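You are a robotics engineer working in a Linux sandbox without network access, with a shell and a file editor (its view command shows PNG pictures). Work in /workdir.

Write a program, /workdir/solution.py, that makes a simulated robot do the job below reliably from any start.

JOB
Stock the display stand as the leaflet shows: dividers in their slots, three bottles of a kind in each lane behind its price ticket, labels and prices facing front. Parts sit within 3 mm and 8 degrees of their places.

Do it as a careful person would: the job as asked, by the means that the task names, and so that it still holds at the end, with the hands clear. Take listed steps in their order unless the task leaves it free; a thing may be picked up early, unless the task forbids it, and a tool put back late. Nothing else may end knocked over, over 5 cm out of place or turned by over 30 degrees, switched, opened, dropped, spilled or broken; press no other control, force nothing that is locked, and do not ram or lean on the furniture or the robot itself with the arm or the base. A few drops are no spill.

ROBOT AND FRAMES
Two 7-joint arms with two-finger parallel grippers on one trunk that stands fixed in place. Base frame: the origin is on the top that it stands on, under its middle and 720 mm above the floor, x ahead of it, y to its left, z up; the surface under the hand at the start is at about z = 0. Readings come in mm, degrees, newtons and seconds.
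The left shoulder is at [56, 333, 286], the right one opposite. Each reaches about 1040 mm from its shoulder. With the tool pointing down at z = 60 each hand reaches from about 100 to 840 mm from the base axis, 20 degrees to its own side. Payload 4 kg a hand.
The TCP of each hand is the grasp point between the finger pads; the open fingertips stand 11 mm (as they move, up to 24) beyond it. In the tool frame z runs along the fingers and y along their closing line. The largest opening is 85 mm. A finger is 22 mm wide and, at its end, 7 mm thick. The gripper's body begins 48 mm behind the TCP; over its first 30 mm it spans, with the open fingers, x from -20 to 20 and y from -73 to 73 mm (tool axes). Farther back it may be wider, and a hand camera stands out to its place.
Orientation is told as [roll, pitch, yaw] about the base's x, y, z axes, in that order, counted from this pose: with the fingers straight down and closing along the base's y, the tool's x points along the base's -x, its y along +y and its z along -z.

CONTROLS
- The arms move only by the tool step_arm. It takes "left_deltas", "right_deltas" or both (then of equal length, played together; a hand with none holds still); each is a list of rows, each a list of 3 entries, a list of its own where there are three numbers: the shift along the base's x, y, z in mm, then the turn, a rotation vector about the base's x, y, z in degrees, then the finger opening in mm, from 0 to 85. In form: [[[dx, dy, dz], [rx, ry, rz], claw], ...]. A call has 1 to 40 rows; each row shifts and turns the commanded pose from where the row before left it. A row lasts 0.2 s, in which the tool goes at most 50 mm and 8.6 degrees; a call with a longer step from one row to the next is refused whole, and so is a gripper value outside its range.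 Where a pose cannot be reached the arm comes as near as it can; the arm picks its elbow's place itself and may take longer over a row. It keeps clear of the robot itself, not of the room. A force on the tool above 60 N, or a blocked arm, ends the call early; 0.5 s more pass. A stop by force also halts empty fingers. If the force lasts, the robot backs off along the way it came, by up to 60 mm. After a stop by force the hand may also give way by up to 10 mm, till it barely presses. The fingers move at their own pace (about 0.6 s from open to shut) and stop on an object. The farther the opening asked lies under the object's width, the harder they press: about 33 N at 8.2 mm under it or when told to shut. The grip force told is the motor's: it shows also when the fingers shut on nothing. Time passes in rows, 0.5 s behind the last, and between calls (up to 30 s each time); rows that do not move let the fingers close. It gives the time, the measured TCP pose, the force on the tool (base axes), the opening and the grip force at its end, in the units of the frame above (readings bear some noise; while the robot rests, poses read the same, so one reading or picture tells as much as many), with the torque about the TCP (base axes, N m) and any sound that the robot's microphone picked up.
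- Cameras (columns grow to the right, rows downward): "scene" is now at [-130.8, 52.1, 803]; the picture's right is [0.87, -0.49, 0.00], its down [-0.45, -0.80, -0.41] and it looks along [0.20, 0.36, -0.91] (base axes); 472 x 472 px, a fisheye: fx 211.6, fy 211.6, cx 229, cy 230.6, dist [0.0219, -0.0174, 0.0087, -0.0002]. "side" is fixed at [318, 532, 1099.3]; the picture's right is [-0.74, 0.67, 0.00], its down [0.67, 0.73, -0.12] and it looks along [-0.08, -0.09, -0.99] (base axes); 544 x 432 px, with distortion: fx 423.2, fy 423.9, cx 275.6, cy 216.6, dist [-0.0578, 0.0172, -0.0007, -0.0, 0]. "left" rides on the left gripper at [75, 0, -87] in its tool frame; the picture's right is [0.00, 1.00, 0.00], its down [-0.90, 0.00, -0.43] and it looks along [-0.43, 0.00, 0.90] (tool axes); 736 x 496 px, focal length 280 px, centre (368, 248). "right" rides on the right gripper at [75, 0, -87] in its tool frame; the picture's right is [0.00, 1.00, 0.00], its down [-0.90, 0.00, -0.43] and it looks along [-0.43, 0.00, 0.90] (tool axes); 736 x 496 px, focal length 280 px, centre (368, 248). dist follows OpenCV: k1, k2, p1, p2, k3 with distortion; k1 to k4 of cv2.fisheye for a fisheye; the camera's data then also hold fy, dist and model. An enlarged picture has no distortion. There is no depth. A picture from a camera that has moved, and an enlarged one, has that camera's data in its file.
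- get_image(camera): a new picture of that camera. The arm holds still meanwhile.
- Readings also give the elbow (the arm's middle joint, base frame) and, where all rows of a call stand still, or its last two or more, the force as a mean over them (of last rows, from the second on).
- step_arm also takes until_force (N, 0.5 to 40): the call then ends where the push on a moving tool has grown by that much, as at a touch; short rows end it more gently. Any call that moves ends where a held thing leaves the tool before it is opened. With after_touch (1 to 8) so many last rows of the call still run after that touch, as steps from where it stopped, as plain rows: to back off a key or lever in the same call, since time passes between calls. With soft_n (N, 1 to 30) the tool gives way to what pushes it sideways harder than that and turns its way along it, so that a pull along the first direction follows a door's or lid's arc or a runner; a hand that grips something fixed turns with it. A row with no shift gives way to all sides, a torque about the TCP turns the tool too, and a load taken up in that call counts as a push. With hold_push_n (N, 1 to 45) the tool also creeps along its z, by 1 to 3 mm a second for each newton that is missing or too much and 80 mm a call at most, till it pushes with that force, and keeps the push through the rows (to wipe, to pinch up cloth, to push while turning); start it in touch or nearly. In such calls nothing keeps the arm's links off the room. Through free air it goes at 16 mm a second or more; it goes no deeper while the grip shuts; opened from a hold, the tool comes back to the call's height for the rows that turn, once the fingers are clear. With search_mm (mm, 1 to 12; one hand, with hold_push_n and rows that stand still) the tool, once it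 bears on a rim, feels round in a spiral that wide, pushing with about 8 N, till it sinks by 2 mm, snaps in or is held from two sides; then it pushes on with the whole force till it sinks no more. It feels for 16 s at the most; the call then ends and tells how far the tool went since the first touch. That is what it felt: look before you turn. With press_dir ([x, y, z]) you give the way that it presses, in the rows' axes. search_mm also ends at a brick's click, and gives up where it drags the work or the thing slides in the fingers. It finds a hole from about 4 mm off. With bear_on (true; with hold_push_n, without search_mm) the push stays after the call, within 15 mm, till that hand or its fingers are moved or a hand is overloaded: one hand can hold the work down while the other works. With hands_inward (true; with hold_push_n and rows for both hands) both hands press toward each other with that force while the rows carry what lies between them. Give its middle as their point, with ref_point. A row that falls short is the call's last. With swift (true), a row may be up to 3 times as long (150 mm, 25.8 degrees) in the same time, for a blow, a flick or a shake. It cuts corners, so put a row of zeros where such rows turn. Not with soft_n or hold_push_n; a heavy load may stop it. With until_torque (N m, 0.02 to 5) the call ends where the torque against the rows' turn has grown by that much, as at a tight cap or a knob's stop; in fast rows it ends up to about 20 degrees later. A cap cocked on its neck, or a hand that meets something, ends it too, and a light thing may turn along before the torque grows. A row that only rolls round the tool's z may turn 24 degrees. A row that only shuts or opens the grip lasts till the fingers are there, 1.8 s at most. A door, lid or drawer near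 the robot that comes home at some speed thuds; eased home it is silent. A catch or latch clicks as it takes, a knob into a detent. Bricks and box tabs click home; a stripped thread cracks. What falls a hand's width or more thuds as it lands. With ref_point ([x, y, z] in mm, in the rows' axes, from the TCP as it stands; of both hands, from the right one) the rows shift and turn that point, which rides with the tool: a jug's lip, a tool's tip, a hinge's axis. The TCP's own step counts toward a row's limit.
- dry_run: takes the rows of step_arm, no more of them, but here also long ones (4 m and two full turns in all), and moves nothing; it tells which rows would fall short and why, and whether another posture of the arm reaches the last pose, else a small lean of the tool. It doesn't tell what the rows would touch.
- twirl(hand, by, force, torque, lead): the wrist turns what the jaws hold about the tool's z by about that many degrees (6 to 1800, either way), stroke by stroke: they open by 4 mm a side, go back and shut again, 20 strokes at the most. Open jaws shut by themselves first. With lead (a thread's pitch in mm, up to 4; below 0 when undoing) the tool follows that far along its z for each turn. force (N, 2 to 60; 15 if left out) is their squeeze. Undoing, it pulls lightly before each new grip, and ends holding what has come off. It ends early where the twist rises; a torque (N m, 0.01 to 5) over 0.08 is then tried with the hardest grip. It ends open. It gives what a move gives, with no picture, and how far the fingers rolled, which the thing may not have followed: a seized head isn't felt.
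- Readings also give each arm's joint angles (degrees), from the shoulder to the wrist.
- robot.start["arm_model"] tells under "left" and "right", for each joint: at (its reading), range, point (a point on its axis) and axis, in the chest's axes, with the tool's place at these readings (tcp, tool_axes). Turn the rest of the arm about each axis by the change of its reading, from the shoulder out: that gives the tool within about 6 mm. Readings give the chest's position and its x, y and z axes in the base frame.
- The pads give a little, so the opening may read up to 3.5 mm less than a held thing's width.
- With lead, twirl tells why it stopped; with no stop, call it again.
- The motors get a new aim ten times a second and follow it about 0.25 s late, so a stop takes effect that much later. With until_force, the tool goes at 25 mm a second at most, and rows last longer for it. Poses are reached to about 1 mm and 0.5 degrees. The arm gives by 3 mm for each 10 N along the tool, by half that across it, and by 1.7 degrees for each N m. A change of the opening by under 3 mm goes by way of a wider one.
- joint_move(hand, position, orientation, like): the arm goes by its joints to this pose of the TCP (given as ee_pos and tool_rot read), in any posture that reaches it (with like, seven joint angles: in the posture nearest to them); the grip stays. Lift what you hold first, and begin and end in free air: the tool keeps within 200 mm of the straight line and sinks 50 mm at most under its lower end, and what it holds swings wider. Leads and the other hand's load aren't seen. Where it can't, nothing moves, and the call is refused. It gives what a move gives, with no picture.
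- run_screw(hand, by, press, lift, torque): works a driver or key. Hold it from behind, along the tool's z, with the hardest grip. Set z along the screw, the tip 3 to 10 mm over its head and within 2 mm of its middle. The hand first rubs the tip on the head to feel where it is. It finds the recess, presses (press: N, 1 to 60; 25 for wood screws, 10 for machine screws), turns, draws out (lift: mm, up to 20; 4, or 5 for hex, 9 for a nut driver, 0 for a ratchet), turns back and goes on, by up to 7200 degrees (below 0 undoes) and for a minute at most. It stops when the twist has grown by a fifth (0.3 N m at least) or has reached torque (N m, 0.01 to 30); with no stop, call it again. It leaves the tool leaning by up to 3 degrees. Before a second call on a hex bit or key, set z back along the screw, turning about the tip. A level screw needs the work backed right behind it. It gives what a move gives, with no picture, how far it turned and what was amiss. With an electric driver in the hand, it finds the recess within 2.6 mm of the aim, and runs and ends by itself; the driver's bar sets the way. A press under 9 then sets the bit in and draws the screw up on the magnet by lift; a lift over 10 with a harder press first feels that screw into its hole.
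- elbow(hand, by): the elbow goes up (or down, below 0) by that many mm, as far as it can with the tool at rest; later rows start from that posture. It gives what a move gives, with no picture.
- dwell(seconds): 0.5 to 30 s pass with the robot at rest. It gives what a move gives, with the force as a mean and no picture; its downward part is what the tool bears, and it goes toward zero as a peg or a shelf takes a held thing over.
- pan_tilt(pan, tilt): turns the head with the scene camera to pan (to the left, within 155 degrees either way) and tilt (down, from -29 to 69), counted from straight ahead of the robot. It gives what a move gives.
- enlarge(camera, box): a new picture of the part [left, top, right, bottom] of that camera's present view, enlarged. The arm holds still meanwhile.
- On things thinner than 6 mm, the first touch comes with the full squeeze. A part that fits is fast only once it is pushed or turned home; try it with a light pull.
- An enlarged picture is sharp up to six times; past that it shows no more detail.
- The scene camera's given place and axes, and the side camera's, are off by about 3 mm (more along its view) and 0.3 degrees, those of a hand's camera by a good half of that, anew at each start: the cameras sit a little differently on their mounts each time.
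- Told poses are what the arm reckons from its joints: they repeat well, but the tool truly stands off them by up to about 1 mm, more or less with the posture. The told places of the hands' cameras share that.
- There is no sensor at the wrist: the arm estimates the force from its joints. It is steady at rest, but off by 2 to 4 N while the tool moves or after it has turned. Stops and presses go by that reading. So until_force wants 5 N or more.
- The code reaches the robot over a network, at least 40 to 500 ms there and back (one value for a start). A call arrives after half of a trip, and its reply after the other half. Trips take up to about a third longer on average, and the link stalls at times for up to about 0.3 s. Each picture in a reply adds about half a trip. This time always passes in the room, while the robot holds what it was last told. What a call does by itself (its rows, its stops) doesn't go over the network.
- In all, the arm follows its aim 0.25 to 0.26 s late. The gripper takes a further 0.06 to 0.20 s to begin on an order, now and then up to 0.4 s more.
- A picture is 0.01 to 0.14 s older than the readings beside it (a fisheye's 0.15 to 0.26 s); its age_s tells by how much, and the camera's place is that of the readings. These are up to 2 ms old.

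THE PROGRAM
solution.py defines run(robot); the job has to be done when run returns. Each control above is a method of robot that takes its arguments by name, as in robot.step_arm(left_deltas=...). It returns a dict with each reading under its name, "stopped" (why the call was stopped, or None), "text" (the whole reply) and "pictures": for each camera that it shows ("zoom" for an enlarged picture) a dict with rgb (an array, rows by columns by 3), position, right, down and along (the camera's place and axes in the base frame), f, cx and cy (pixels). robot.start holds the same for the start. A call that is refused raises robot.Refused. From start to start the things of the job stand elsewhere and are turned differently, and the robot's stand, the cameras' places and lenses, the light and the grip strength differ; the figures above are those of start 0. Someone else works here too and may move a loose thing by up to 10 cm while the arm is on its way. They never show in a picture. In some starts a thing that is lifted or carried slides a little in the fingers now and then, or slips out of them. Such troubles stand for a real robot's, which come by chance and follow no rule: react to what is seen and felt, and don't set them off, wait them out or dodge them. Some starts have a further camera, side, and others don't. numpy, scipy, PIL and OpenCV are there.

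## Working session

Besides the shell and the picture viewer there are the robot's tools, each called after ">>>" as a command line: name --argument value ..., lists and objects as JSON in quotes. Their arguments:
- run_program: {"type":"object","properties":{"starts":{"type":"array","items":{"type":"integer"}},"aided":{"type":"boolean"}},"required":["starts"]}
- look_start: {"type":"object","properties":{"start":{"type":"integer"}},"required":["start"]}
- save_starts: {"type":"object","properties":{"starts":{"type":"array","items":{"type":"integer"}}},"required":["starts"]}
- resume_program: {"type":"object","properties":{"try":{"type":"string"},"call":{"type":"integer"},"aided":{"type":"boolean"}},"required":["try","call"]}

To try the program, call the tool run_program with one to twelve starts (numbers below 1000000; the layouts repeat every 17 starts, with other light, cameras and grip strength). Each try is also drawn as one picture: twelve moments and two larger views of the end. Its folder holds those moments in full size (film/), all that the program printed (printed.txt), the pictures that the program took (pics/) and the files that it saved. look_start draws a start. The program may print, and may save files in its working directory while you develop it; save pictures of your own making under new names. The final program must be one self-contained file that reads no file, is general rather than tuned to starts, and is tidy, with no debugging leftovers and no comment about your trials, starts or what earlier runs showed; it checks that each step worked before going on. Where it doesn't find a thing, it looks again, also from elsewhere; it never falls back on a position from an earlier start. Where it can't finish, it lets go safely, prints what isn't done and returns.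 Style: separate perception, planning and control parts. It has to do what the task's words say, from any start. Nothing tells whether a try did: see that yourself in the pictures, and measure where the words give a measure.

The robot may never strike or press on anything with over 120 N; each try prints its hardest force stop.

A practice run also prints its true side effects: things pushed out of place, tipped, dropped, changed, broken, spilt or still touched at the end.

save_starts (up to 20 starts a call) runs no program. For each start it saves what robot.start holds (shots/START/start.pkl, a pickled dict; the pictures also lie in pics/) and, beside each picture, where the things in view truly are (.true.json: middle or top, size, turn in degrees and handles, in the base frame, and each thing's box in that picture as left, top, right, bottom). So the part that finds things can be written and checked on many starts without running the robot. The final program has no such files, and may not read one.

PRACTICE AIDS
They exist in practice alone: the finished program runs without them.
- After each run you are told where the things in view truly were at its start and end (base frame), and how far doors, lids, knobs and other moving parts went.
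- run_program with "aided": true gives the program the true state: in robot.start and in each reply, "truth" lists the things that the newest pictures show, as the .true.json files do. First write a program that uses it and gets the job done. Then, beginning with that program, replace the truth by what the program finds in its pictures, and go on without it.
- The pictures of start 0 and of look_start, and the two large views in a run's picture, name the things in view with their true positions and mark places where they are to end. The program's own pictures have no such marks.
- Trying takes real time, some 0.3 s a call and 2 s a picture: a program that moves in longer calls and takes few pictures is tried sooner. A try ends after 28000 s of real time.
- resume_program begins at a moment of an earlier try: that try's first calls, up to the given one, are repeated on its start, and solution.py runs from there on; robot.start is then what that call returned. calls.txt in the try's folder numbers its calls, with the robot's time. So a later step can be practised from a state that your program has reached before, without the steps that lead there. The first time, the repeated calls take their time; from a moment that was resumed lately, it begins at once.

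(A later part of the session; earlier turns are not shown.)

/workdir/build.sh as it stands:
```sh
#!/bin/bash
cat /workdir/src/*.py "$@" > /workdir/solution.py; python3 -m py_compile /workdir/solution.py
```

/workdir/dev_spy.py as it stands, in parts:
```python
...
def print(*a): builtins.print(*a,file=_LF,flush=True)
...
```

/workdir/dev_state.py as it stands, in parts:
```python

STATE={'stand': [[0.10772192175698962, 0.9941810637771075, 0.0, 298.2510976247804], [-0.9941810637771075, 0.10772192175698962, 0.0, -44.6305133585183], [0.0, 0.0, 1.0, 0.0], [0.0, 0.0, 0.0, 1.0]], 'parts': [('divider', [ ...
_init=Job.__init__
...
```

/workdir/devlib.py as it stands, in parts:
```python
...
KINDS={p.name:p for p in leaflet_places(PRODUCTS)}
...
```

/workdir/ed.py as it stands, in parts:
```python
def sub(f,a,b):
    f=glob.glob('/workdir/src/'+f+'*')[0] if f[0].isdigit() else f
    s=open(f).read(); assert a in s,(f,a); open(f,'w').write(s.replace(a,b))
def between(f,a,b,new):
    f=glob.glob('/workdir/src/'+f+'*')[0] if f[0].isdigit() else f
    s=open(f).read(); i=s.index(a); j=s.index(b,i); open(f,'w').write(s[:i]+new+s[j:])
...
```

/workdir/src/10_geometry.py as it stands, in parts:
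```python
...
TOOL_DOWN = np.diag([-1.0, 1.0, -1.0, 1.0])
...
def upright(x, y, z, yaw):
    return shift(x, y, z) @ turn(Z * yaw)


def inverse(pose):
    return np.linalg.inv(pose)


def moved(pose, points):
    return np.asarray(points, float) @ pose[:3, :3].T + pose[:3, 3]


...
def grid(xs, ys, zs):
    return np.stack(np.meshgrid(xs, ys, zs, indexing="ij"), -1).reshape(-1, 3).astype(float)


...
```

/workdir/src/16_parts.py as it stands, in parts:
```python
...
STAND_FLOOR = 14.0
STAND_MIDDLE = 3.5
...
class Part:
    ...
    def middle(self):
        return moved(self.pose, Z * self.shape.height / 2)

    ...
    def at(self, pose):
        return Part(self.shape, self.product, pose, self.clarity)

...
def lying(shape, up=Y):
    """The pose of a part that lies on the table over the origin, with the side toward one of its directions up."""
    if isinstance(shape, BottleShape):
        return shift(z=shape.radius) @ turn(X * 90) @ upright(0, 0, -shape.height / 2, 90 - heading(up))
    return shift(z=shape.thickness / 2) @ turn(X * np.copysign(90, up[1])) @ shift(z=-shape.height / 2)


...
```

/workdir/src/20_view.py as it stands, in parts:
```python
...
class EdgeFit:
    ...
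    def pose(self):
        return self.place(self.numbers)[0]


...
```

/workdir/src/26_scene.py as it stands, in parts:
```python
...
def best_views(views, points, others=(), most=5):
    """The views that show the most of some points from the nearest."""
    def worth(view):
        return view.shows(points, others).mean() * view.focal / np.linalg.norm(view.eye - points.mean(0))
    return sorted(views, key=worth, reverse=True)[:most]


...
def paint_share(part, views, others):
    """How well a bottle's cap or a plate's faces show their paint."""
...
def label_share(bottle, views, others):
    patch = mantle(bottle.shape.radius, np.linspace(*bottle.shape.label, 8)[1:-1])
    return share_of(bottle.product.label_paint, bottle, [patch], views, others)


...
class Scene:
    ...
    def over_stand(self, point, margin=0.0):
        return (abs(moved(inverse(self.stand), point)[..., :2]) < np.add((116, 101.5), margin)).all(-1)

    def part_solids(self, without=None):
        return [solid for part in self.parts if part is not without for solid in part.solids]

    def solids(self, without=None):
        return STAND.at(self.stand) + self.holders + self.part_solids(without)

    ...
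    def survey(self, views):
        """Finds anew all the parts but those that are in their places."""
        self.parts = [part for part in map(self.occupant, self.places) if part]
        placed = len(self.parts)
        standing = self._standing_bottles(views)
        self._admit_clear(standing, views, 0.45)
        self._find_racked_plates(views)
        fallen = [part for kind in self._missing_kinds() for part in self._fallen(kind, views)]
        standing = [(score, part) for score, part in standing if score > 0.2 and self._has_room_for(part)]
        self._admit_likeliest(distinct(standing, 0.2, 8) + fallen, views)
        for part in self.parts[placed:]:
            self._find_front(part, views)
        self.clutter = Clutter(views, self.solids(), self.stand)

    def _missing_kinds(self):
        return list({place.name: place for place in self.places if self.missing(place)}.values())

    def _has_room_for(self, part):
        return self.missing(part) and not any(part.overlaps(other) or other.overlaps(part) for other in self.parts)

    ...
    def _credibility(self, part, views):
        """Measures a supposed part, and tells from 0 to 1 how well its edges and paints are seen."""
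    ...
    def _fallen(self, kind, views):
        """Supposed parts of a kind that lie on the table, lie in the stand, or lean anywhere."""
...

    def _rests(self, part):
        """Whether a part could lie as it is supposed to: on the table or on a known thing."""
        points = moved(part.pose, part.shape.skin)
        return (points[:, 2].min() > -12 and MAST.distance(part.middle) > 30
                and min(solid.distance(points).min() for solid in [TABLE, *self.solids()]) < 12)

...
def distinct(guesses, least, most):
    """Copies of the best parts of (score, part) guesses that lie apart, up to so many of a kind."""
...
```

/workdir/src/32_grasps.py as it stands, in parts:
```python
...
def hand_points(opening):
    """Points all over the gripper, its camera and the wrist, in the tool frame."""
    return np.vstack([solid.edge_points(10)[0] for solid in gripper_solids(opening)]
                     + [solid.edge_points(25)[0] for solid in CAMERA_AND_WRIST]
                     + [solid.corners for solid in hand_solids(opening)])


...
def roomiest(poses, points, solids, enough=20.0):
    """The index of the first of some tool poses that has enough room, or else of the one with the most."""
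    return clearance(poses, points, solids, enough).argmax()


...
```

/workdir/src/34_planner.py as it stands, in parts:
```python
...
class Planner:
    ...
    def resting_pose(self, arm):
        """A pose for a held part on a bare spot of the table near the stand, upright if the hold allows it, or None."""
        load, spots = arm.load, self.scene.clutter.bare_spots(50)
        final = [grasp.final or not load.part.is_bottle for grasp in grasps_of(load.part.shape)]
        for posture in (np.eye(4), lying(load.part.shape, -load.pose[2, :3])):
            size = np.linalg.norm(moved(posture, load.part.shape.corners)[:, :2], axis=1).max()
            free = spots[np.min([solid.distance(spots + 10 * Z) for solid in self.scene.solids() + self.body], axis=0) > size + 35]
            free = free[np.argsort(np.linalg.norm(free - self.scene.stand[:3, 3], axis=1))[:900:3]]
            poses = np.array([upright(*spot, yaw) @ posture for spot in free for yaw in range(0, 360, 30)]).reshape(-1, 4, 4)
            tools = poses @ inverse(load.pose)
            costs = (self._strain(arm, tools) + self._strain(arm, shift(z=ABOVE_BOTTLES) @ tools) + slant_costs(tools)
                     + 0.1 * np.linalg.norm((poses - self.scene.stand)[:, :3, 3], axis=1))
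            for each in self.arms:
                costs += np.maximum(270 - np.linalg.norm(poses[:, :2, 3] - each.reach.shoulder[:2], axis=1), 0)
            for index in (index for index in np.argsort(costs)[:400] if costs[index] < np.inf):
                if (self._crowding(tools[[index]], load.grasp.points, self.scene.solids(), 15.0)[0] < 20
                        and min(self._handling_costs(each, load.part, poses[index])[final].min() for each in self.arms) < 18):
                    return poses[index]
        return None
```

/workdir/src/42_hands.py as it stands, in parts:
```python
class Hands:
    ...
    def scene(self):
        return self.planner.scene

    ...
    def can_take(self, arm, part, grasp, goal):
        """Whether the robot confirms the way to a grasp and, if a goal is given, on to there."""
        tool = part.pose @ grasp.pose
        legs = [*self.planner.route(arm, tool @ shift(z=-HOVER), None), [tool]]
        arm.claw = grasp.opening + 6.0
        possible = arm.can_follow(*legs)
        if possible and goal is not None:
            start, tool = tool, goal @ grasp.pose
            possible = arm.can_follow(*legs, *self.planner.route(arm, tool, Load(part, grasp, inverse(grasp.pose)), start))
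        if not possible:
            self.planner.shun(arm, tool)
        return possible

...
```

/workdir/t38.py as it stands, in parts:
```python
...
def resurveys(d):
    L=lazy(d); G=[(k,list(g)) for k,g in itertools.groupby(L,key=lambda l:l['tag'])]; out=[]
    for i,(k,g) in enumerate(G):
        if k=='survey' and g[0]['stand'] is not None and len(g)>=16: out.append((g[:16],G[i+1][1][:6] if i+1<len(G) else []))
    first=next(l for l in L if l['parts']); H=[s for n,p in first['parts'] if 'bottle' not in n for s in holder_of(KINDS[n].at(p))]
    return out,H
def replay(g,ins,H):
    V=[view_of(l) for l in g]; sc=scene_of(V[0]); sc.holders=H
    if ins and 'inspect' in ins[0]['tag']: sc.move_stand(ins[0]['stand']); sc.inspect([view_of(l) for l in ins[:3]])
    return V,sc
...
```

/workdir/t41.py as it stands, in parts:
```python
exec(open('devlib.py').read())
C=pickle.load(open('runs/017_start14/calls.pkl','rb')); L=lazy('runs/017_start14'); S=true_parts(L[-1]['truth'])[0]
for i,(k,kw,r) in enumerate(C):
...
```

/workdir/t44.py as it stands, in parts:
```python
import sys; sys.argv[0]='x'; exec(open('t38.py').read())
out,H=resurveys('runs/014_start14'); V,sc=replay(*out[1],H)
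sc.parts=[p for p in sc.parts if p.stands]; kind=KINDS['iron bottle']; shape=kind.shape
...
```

```bash
cd /workdir && cat ed.py t38.py t39.py sm.sh && ls runs | tail -30 && du -sh runs && df -h . | tail -1
```

```text
def sub(f,a,b):
    f=glob.glob('/workdir/src/'+f+'*')[0] if f[0].isdigit() else f
    s=open(f).read(); assert a in s,(f,a); open(f,'w').write(s.replace(a,b))
def between(f,a,b,new):
    f=glob.glob('/workdir/src/'+f+'*')[0] if f[0].isdigit() else f
    s=open(f).read(); i=s.index(a); j=s.index(b,i); open(f,'w').write(s[:i]+new+s[j:])
import glob
# replay the re-surveys of runs: t38.py run[:k] ...
exec(open('devlib.py').read())
def resurveys(d):
    L=lazy(d); G=[(k,list(g)) for k,g in itertools.groupby(L,key=lambda l:l['tag'])]; out=[]
    for i,(k,g) in enumerate(G):
        if k=='survey' and g[0]['stand'] is not None and len(g)>=16: out.append((g[:16],G[i+1][1][:6] if i+1<len(G) else []))
    first=next(l for l in L if l['parts']); H=[s for n,p in first['parts'] if 'bottle' not in n for s in holder_of(KINDS[n].at(p))]
    return out,H
def replay(g,ins,H):
    V=[view_of(l) for l in g]; sc=scene_of(V[0]); sc.holders=H
    if ins and 'inspect' in ins[0]['tag']: sc.move_stand(ins[0]['stand']); sc.inspect([view_of(l) for l in ins[:3]])
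    return V,sc
if sys.argv[0]=='t38.py':
  for a in sys.argv[1:]:
    d,*ks=a.split(':'); out,H=resurveys('runs/'+d.replace('_','_start'))
    for k in map(int,ks) if ks else range(len(out)):
        t=time.time(); V,sc=replay(*out[k],H); sc.survey(V); T={}
        for v in V:
            for x in v.l['truth'] or []: T[x['name'],tuple(np.round(np.array(x['centre'])/20))]=x
        print(d,k,'n',V[0].l['n'],'%.0fs'%(time.time()-t),'missing',[n for n,p in KINDS.items() if sc.missing(p)],'TRUE',[(x['name'][:12],x['centre'],x['tilt']) for x in T.values() if x['tilt']>4])
        for p in sc.loose():
            x=min(T.values(),key=lambda x:np.linalg.norm(x['centre']-p.middle)); e=p.middle-x['centre']
            if p.tilt>1 or 5<np.linalg.norm(e)<30: print('    ',p.name,p.middle.round(),e.round(1),'%.0f/%.0f'%(p.tilt,x['tilt']))
# verbose replay of one re-survey: t39.py run k [name]
import sys; sys.argv[0]='x'; exec(open('t38.py').read())
out,H=resurveys('runs/'+sys.argv[1].replace('_','_start')); V,sc=replay(*out[int(sys.argv[2])],H); W=sys.argv[3] if len(sys.argv)>3 else ''
_c=Scene._credibility; R=[]
def c(s,p,v):
    m=p.middle; r=_c(s,p,v); o=s.solids(); v=best_views(v,moved(p.pose,p.shape.core),o)
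    if W in p.name: R.append((r,'%s %s -> %s tilt %.0f cred %.2f sup %.2f paint %.2f label %.2f'%(p.name,m.round(),p.middle.round(),p.tilt,r,fit_part(p,v,o,2).support,paint_share(p,v,o),p.is_bottle and label_share(p,v,o))))
    return r
Scene._credibility=c
sc.survey(V); print(len(R),*[x[1] for x in sorted(R)[::-1][:int(os.environ.get('N',8))]],sep='\n')
#!/bin/bash
for r in "$@"; do echo "## $r"; grep -E "^(Setback|surveyed|      |Not done|The stand|END|Trace|   rest|   can_take.*regrasp)" $r/log.txt | sed 's/ cpu[0-9]*//; s/sealed //; s/array//g; s/  */ /g' | cut -c1-${W:-130}; done
009_start0
009_start1
009_start16
009_start4
010_start0
010_start1
010_start13
010_start4
010_start7
010_start9
011_start0
011_start1
011_start13
011_start4
011_start7
011_start9
012_start1
013_start2
013_start3
013_start5
013_start6
013_start8
013_start9
014_start10
014_start11
014_start12
014_start14
015_start14
016_start14
017_start14
3.2G	runs
/dev/vda        252G  4.7G   77G   6% /
```

```bash
cd /workdir && cat devlib.py mkresume.py t22.py
```

```text
import glob,pickle,json,sys,os,time
for _f in sorted(glob.glob('/workdir/src/*.py')): exec(compile(open(_f).read(),_f,'exec'))
def draw(view,items,sc=1,gain=1.0,col=(0,0,255),hand=False):
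    im=np.clip(view.rgb[...,::-1]*gain,0,255).astype(np.uint8)
    im=cv2.resize(im,None,fx=sc,fy=sc,interpolation=cv2.INTER_CUBIC)
    pts=[]
    for shape,pose in items:
        e=shape.edges(moved(inverse(pose),view.eye)); p=moved(pose,e[:,:3]); pts.append(p[view.shows(p)])
    if hand: pts+=[s.edge_points(1)[0] for s in view.hand]
    for p in pts:
        for u in (view.project(p)+.5)*sc-.5:
            if abs(u).max()<5000: cv2.circle(im,tuple(np.round(u*16).astype(int).tolist()),10,col,-1,cv2.LINE_AA,4)
    return im
def sheet(ims,cols,name='v/a.png',sc=1):
    h=max(i.shape[0] for i in ims);w=max(i.shape[1] for i in ims)
    W=np.zeros((h*((len(ims)+cols-1)//cols),w*cols,3),np.uint8)
    for j,i in enumerate(ims): W[(j//cols)*h:(j//cols)*h+i.shape[0],(j%cols)*w:(j%cols)*w+i.shape[1]]=i
    if sc!=1: W=cv2.resize(W,None,fx=sc,fy=sc,interpolation=cv2.INTER_AREA)
    cv2.imwrite('/workdir/'+name,W)
np.set_printoptions(suppress=True,linewidth=200,precision=2)
exec(open('/workdir/dev_spy.py').read().split('def true_parts')[1].split('LOG=[]')[0].join(['def true_parts','']))
def load(d,tags=None):
    L=pickle.load(open(d+'/log.pkl','rb')); F=sorted((f for f in glob.glob(d+'/pics/*.png') if '/000_' not in f),key=lambda f:int(os.path.basename(f).split('_')[0])); out=[]
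    assert len(L)==len(F),(len(L),len(F))
    for l,f in zip(L,F):
        if tags and l['tag'] not in tags: continue
        p=json.load(open(f[:-4]+'.json')); p['rgb']=cv2.imread(f)[...,::-1]
        v=View(p,l['tool'],l['opening'],Calibration(l['mount'],l.get('white',np.full(3,200.)))); v.l=l; v.f=f; out.append(v)
    return out
def all_truth(V):
    P=[];S=None
    for v in V:
        s,ps=true_parts(v.l['truth']); S=s if s is not None else S
        P+=[p for p in ps if not any(gap(p.pose,q.pose)<10 for q in P)]
    for p,pr in zip(sorted([p for p in P if p.shape is TICKET],key=lambda p:p.pose[1,3]),(IRON,FISH_OIL,LUTEIN)): p.product=pr
    return S,P

def survey_views(d):
    V=load(d,['survey']); L=pickle.load(open(d+'/log.pkl','rb'))
    for side in('left','right'):
        vs=[v for v in V if v.l['side']==side]; w=find_white(vs)
        ms=[l['mount'] for l in L if l['side']==side]
        for v in vs: v.calibrate(Calibration(ms[-1],w))
    return V
KINDS={p.name:p for p in leaflet_places(PRODUCTS)}
def scene_of(v):
    sc=Scene(v.l['stand'],PRODUCTS); sc.parts=[KINDS[n].at(p) for n,p in v.l['parts']]; return sc
def lazy(d):
    L=pickle.load(open(d+'/log.pkl','rb')); F=sorted((f for f in glob.glob(d+'/pics/*.png') if '/000_' not in f),key=lambda f:int(os.path.basename(f).split('_')[0]))
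    for l,f in zip(L,F): l['f']=f
    return L[:len(F)]
def view_of(l):
    f=l['f']; p=json.load(open(f[:-4]+'.json')); p['rgb']=cv2.imread(f)[...,::-1]
    v=View(p,l['tool'],l['opening'],Calibration(l['mount'],l.get('white',np.full(3,200.)))); v.l=l; v.f=f; return v

def surveys(d):
    """(views, scene before) for each survey of a run, calibrated"""
    L=lazy(d); out=[]
    for k,g in itertools.groupby(L,key=lambda l:l['tag']):
        if k!='survey': continue
        g=list(g); V=[view_of(l) for l in g[:16]]
        for s in('left','right'):
            vs=[v for v in V if v.l['side']==s]; ms=[l['mount'] for l in L if l['side']==s]
            if vs:
                w=find_white(vs)
                for v in vs: v.calibrate(Calibration(ms[-1],w if g[0].get('stand') is None else v.l['white']))
        yield V
# python3 mkresume.py 014_start14 call  -> dev_state.py: scene and calibration as known at the first picture after that call
exec(open('devlib.py').read()); import base64
d='runs/'+sys.argv[1]; n=int(sys.argv[2]); L=lazy(d); l=next(l for l in L if l['n']>n); first=next(l for l in L if l['parts'])
st=dict(stand=l['stand'].tolist(),parts=[(a,b.tolist()) for a,b in l['parts']],first=[(a,b.tolist()) for a,b in first['parts'] if 'bottle' not in a],
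  cal={s:[(x['mount'].tolist(),np.array(x['white']).tolist()) for x in L if x['side']==s][-1] for s in('left','right')})
open('dev_state.py','w').write('''

STATE=%r
_init=Job.__init__
def init(s,robot):
    _init(s,robot); K={p.name:p for p in leaflet_places(PRODUCTS)}; sc=s.planner.scene=Scene(np.array(STATE['stand']),PRODUCTS)
    sc.parts=[K[a].at(np.array(b)) for a,b in STATE['parts']]; sc.holders=[x for a,b in STATE['first'] for x in holder_of(K[a].at(np.array(b)))]
    for p in sc.parts: p.clarity=2
    for a in s.arms: a.calibration.mount,a.calibration.white=map(np.array,STATE['cal'][a.side]); s.calibrated.add(a)
    s.hands.active=min(s.arms,key=lambda a:abs(a.pose[1,3]))
Job.__init__=init
'''%st)
exec(open('devlib.py').read())
import re
R=[]
for d in sys.argv[1:]:
    L=lazy(d); C=pickle.load(open(d+'/calls.pkl','rb'))
    G=[list(g) for k,g in itertools.groupby(L,key=lambda l:l['tag']) if k.endswith('inspect')]
    rel=[]
    for line in open(d+'/log.txt'):
        if line.startswith('=='): k=int(line.split()[-1])
        m=re.match(r'   release \[(\d+) .*?\] \[(.*?)\] \[(.*)\]',line)
        if m and k>=7: rel.append((int(m[1]),k,np.array(m[2].split(),float),m[3]))
    for g in G:
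        new=[r for r in rel if r[0]<g[0]['n']]; rel=rel[len(new):]
        if not new or len(g)<4: continue
        sc=Scene(g[-1]['stand'],PRODUCTS); sc.parts=[KINDS[n].at(p) for n,p in g[-1]['parts']]
        for n,k,off,F in {r[1]:r for r in new}.values():
            p=sc.occupant(sc.places[k])
            if not p: continue
            l=[l for l in L if l['n']<n][-1]; s=l['side']
            e=moved(inverse(sc.stand),p.middle)-sc.places[k].middle
            Rt=(inverse(l['tool'])@sc.stand)[:3,:3]; dd=Rt@((e-off)*[1,1,0]); R.append(np.r_[off,e,dd])
            if np.linalg.norm(dd)>float(os.environ.get('M',0)): print(d[14:],k,s[0],n,'off',off.round(1),'seen',e[:2].round(1),'diff(tool)',dd[:2].round(1),'F',F,'w',C[n-1][2][s+'_width'],C[n][2][s+'_width'],'T' if C[n-1][2]['stopped'] else '')
R=np.array(R); print(len(R),R.mean(0),R.std(0))
```

```bash
cd /workdir && python3 - <<'E'
exec(open('ed.py').read())
sub('42','''        tool = part.pose @ grasp.pose
        if grasp.wedge:
            tools = [tool @ upright(0, aside, 0, yaw) for aside in sorted(range(-8, 9), key=abs) for yaw in (0, -4, 4)]
            tool = tools[roomiest(tools, hand_points(grasp.opening), others, 3.0)]
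''','''        tool = self.scene.centred_in_lane(part.pose @ grasp.pose) if grasp.wedge else part.pose @ grasp.pose
''')
sub('26','''    def part_solids(self, without=None):''','''    def centred_in_lane(self, tool):
        """A tool pose that closes across a lane, brought to the lane's very middle; any other stays as it is."""
        local = inverse(self.stand) @ tool
        lane = min(LANES, key=lambda x: abs(x - local[0, 3]))
        if not self.over_stand(tool[:3, 3]) or abs(lane - local[0, 3]) > 10 or abs(local[0, 1]) < 0.97:
            return tool
        return self.stand @ upright(lane, *local[1:3, 3], -90 * np.sign(local[0, 1])) @ TOOL_DOWN

    def part_solids(self, without=None):''')
sub('26','''        fallen = [part for kind in self._missing_kinds() for part in self._fallen(kind, views)]
''','''        fallen = [part for kind in self._missing_kinds() for part in self._fallen(kind, views) + self._in_lanes(kind, views)]
''')
sub('26','''    def _rests(self, part):''','''    def _in_lanes(self, kind, views):
        """Supposed bottles of a kind that lie along a lane, where the dividers hide much of them."""
        others = self.solids()
        views = best_views(views, moved(self.stand, grid(LANES, (-50, 0, 50), [50])), others)
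        bottles = [kind.at(self.stand @ upright(x, STAND_MIDDLE + y, STAND_FLOOR, yaw) @ lying(kind.shape))
                   for x in LANES for y in range(-36, 37, 8) for yaw in (0, 180) if kind.is_bottle]
        return distinct([(paint_share(bottle, views, others) * label_share(bottle, views, others), bottle)
                         for bottle in bottles if self._has_room_for(bottle)], 0.05, 5)

    def _rests(self, part):''')
E
python3 t39.py 014_14 0 'iron b'; python3 - <<'E'
import sys; sys.argv=['x']; exec(open('/workdir/t38.py').read())
out,H=resurveys('runs/017_start14'); H=resurveys('runs/014_start14')[1]
print(len(out))
for o in out:
    V,sc=replay(*o,H); t=time.time(); sc.parts=[p for p in map(sc.occupant,sc.places) if p]
    for p in sc._in_lanes(KINDS['iron bottle'],V): print(moved(inverse(sc.stand),p.middle).round(),p.pose[:3,2].round(1),'%.2f'%sc._credibility(p,V),moved(inverse(sc.stand),p.middle).round())
    print(time.time()-t); sc.survey(V); print([(p.name,p.middle.round(),p.pose[:3,2].round(1)) for p in sc.parts if p.tilt>5],[(x['centre']) for x in V[3].l['truth'] if x['tilt']>5])
E
```

```text
9
iron bottle [267.  20.  40.] -> [265.  27.  40.] tilt 90 cred 0.55 sup 0.89 paint 0.71 label 0.49
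iron bottle [319. 313.  57.] -> [319. 313.  57.] tilt 0 cred 0.54 sup 0.95 paint 0.60 label 0.54
iron bottle [263.  25.  26.] -> [267.  28.  40.] tilt 90 cred 0.52 sup 0.89 paint 0.72 label 0.50
iron bottle [260.  26.  55.] -> [267.  27.  40.] tilt 90 cred 0.51 sup 0.88 paint 0.72 label 0.49
iron bottle [136. 186.  56.] -> [136. 187.  57.] tilt 0 cred 0.48 sup 0.89 paint 0.55 label 0.53
iron bottle [290.  23.  40.] -> [299.  31.  40.] tilt 90 cred 0.37 sup 0.60 paint 0.73 label 0.51
iron bottle [298.  24.  40.] -> [299.  31.  40.] tilt 90 cred 0.37 sup 0.60 paint 0.73 label 0.51
iron bottle [306.  25.  40.] -> [300.  31.  40.] tilt 90 cred 0.35 sup 0.61 paint 0.72 label 0.52
2
[-68.   8.  40.] [1.  0.1 0. ] 0.34 [-75.   9.  40.]
[-68.  -0.  40.] [1.  0.1 0. ] 0.36 [-75.   9.  40.]
[-68.  16.  40.] [1.  0.1 0. ] 0.35 [-75.   9.  40.]
[-68. -24.  40.] [-1.  -0.1  0. ] 0.48 [-75. -24.  40.]
[-68.  -8.  40.] [1.  0.1 0. ] 0.29 [-76. -12.  40.]
1.9508488178253174
[('iron bottle', array([266.,  27.,  40.]), array([-1. , -0.1,  0. ]))] [[266.0, 27.0, 40.0]]
[-68.   8.  40.] [1.  0.1 0. ] 0.33 [-62.  10.  40.]
[-68. -25.  40.] [-1.  -0.1  0. ] 0.44 [-62. -23.  40.]
[-68.  15.  40.] [1.  0.1 0. ] 0.33 [-62.  10.  40.]
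[-68. -16.  40.] [-1.  -0.1  0. ] 0.47 [-62. -23.  40.]
[-68.  -1.  40.] [1.  0.1 0. ] 0.31 [-63.   8.  38.]
2.0841164588928223
[('iron bottle', array([269.,  14.,  40.]), array([-1. , -0.1,  0. ]))] [[268.0, 15.0, 40.0]]
```

```bash
cd /workdir && python3 - <<'E'
exec(open('ed.py').read())
between('26','''    def _in_lanes(self, kind, views):''','''    def _rests(self, part):''','''    def _in_lanes(self, kind, views):
        """Supposed bottles of a kind that lie along a lane, where the dividers hide much of them."""
        others, found = self.solids(), []
        views = best_views(views, moved(self.stand, grid(LANES, (-50, 0, 50), [50])), others)
        for yaw in (0, 180) if kind.is_bottle else ():
            bottles = [kind.at(self.stand @ upright(x, STAND_MIDDLE + y, STAND_FLOOR, yaw) @ lying(kind.shape))
                       for x in LANES for y in range(-36, 37, 8)]
            found += distinct([(paint_share(bottle, views, others) * label_share(bottle, views, others), bottle)
                               for bottle in bottles if self._has_room_for(bottle)], 0.05, 3)
        return found

''')
E
python3 mkresume.py 014_start14 362 && echo 'Job.STAGE_ENDS=(4,7,8); Job.MOST_SETBACKS=2' >> dev_state.py && ./build.sh dev_spy.py dev_state.py
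```

```text
(no output)
```

>>> resume_program --try "014_start14" --call 362 --aided true

```text
start 14: the program ran to its end; ended at 958 s after 111 calls; force stops 0; side effects: none; picture: runs/018_start14/film.png
truly, at the start (base frame, mm): display stand middle [298.0, -44.0, 37.0], turned -84.0 degrees; lane divider middle [375.0, -230.0, 30.0], turned -89.0 degrees; lane divider middle [375.0, -266.0, 30.0], turned -89.0 degrees; lane divider middle [376.0, -302.0, 30.0], turned -89.0 degrees; lane divider middle [376.0, -338.0, 30.0], turned -89.0 degrees; price ticket middle [174.0, -397.0, 29.0], turned -105.0 degrees; price ticket middle [219.0, -227.0, 29.0], turned -105.0 degrees; price ticket middle [196.0, -312.0, 29.0], turned -105.0 degrees; sealed lutein bottle middle [225.0, 149.0, 51.0], turned -47.0 degrees; sealed iron bottle middle [135.0, 188.0, 57.0], turned -134.0 degrees; sealed fish oil bottle middle [205.0, 310.0, 47.0], turned -91.0 degrees; sealed fish oil bottle middle [323.0, 140.0, 47.0], turned -125.0 degrees; sealed lutein bottle middle [322.0, 224.0, 51.0], turned -13.0 degrees; sealed iron bottle middle [319.0, 313.0, 57.0], turned -85.0 degrees; sealed iron bottle middle [431.0, 131.0, 57.0], turned -9.0 degrees; sealed fish oil bottle middle [411.0, 231.0, 47.0], turned -165.0 degrees
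truly, at the end (base frame, mm): display stand middle [298.0, -44.0, 37.0], turned -84.0 degrees; lane divider middle [299.0, -10.0, 36.0], turned 96.0 degrees; lane divider middle [291.0, 58.0, 36.0], turned 96.0 degrees; lane divider middle [306.0, -77.0, 36.0], turned 96.0 degrees; lane divider middle [314.0, -145.0, 36.0], turned 96.0 degrees; price ticket middle [195.0, 13.0, 35.0], turned -84.0 degrees; price ticket middle [203.0, -55.0, 35.0], turned -84.0 degrees; price ticket middle [210.0, -121.0, 35.0], turned -84.0 degrees; sealed lutein bottle middle [225.0, 149.0, 51.0], turned -47.0 degrees; sealed iron bottle middle [135.0, 188.0, 57.0], turned -134.0 degrees; sealed fish oil bottle middle [205.0, 310.0, 47.0], turned -91.0 degrees; sealed fish oil bottle middle [323.0, 140.0, 47.0], turned -125.0 degrees; sealed lutein bottle middle [322.0, 224.0, 51.0], turned -13.0 degrees; sealed iron bottle middle [347.0, 29.0, 71.0], turned -83.0 degrees; sealed iron bottle middle [74.0, -142.0, 26.0], turned -30.0 degrees; sealed fish oil bottle middle [411.0, 231.0, 47.0], turned -165.0 degrees
```

```bash
cd /workdir && grep -v '   jm\|   label\|   stand' runs/018_start14/log.txt | cut -c1-190 | head -70
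```

```text
survey [39 775s cpu1]
INSPECT [48 805s cpu19] True 0.0/0 0.0/0 0.0/0 0.0/0 0.0/0 0.0/0 0.0/0 - - - - - - - - - 
   true 0.3/0 1.4/0 1.1/0 1.9/0 0.8/0 1.1/0 0.7/0 - - - - - - - - -
surveyed [48 805s cpu46] [] 
      iron bottle [265.  28.  40.] terr [-0.6  0.5 -0. ] yaw 0 tilt 90/90 
      TRUE sealed iron bottle [266.0, 27.0, 40.0] tilt 90
== [48 805s cpu46] iron bottle 7
   can_take True left iron bottle [265.  28.  40.] g642 w44/48 lean90 regrasp twist 41.7
   measure True iron bottle 1 [1.4 0.3 0. ] sup 0.86 terr [ 0.8  0.9 -0. ] yaw 1 tilt 90/90
   measure True iron bottle 2 [ 0.4 -0.2  0. ] sup 0.82 terr [1.2 0.7 0. ] yaw 0 tilt 90/90
   can_take True left iron bottle [267.  28.  40.] g642 w44/48 lean90 regrasp twist 20.1
   measure True iron bottle 3 [-0.4  0.2  0. ] sup 0.82 terr [0.8 0.9 0. ] yaw 0 tilt 90/90
   rest [64 856s cpu52] (array([103., -91.,  26.]), array([-0.5 , -0.87,  0.  ]))
   release [68 872s cpu53] [0.27 0.03 0.57] [0.7, 0.4, 2.9]
   can_take True left iron bottle [319. 313.  57.] g76 w46/54 lean0 direct twist 5.5
   measure True iron bottle 1 [-0.1  0.4 -0. ] sup 0.94 terr [ 0.2  0.8 -0.2] yaw -1 tilt 0/0
   measure True iron bottle 2 [-0.1  0.4 -0.3] sup 0.87 terr [ 0.1  1.2 -0.5] yaw -1 tilt 0/0
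   measure True iron bottle 1 [ 0.8 -0.2  0.2] sup 0.90 terr [ 0.9  1.  -0.3] yaw -0 tilt 0/0
   in hand [ 0.5  0.  -0.5] sup 0.94 w 46.0 terr [1.5 0.4 0.4] yaw -1 tilt 0/0
   in hand [-0.  -0.4 -0.2] sup 0.91 w 46.0 terr [1.4 0.2 0.8] yaw -0 tilt 0/1
   release [96 921s cpu55] [ 0.77 -0.75  0.53] [0.8, 1.6, -0.1]
INSPECT [108 941s cpu57] True 0.0/0 0.0/0 0.0/0 0.0/0 0.0/0 0.0/0 0.0/0 1.1/0 - - - - - - - - 
   true 0.3/0 1.1/0 1.1/0 1.9/0 0.8/0 1.1/0 0.7/0 1.0/1 - - - - - - - -
Not done: lutein bottle, fish oil bottle, iron bottle, lutein bottle, fish oil bottle, iron bottle, lutein bottle, fish oil bottle.
END [111 958s cpu57]
```

```bash
cd /workdir && python3 - <<'E'
exec(open('ed.py').read())
sub('34','''            for each in self.arms:
                costs += np.maximum(270 - np.linalg.norm(poses[:, :2, 3] - each.reach.shoulder[:2], axis=1), 0)
''','''            for column in self.body:
                costs += np.maximum(270 - np.linalg.norm(poses[:, :2, 3] - column.middle[:2], axis=1), 0)
''')
E
./build.sh dev_spy.py
```

```text
(no output)
```

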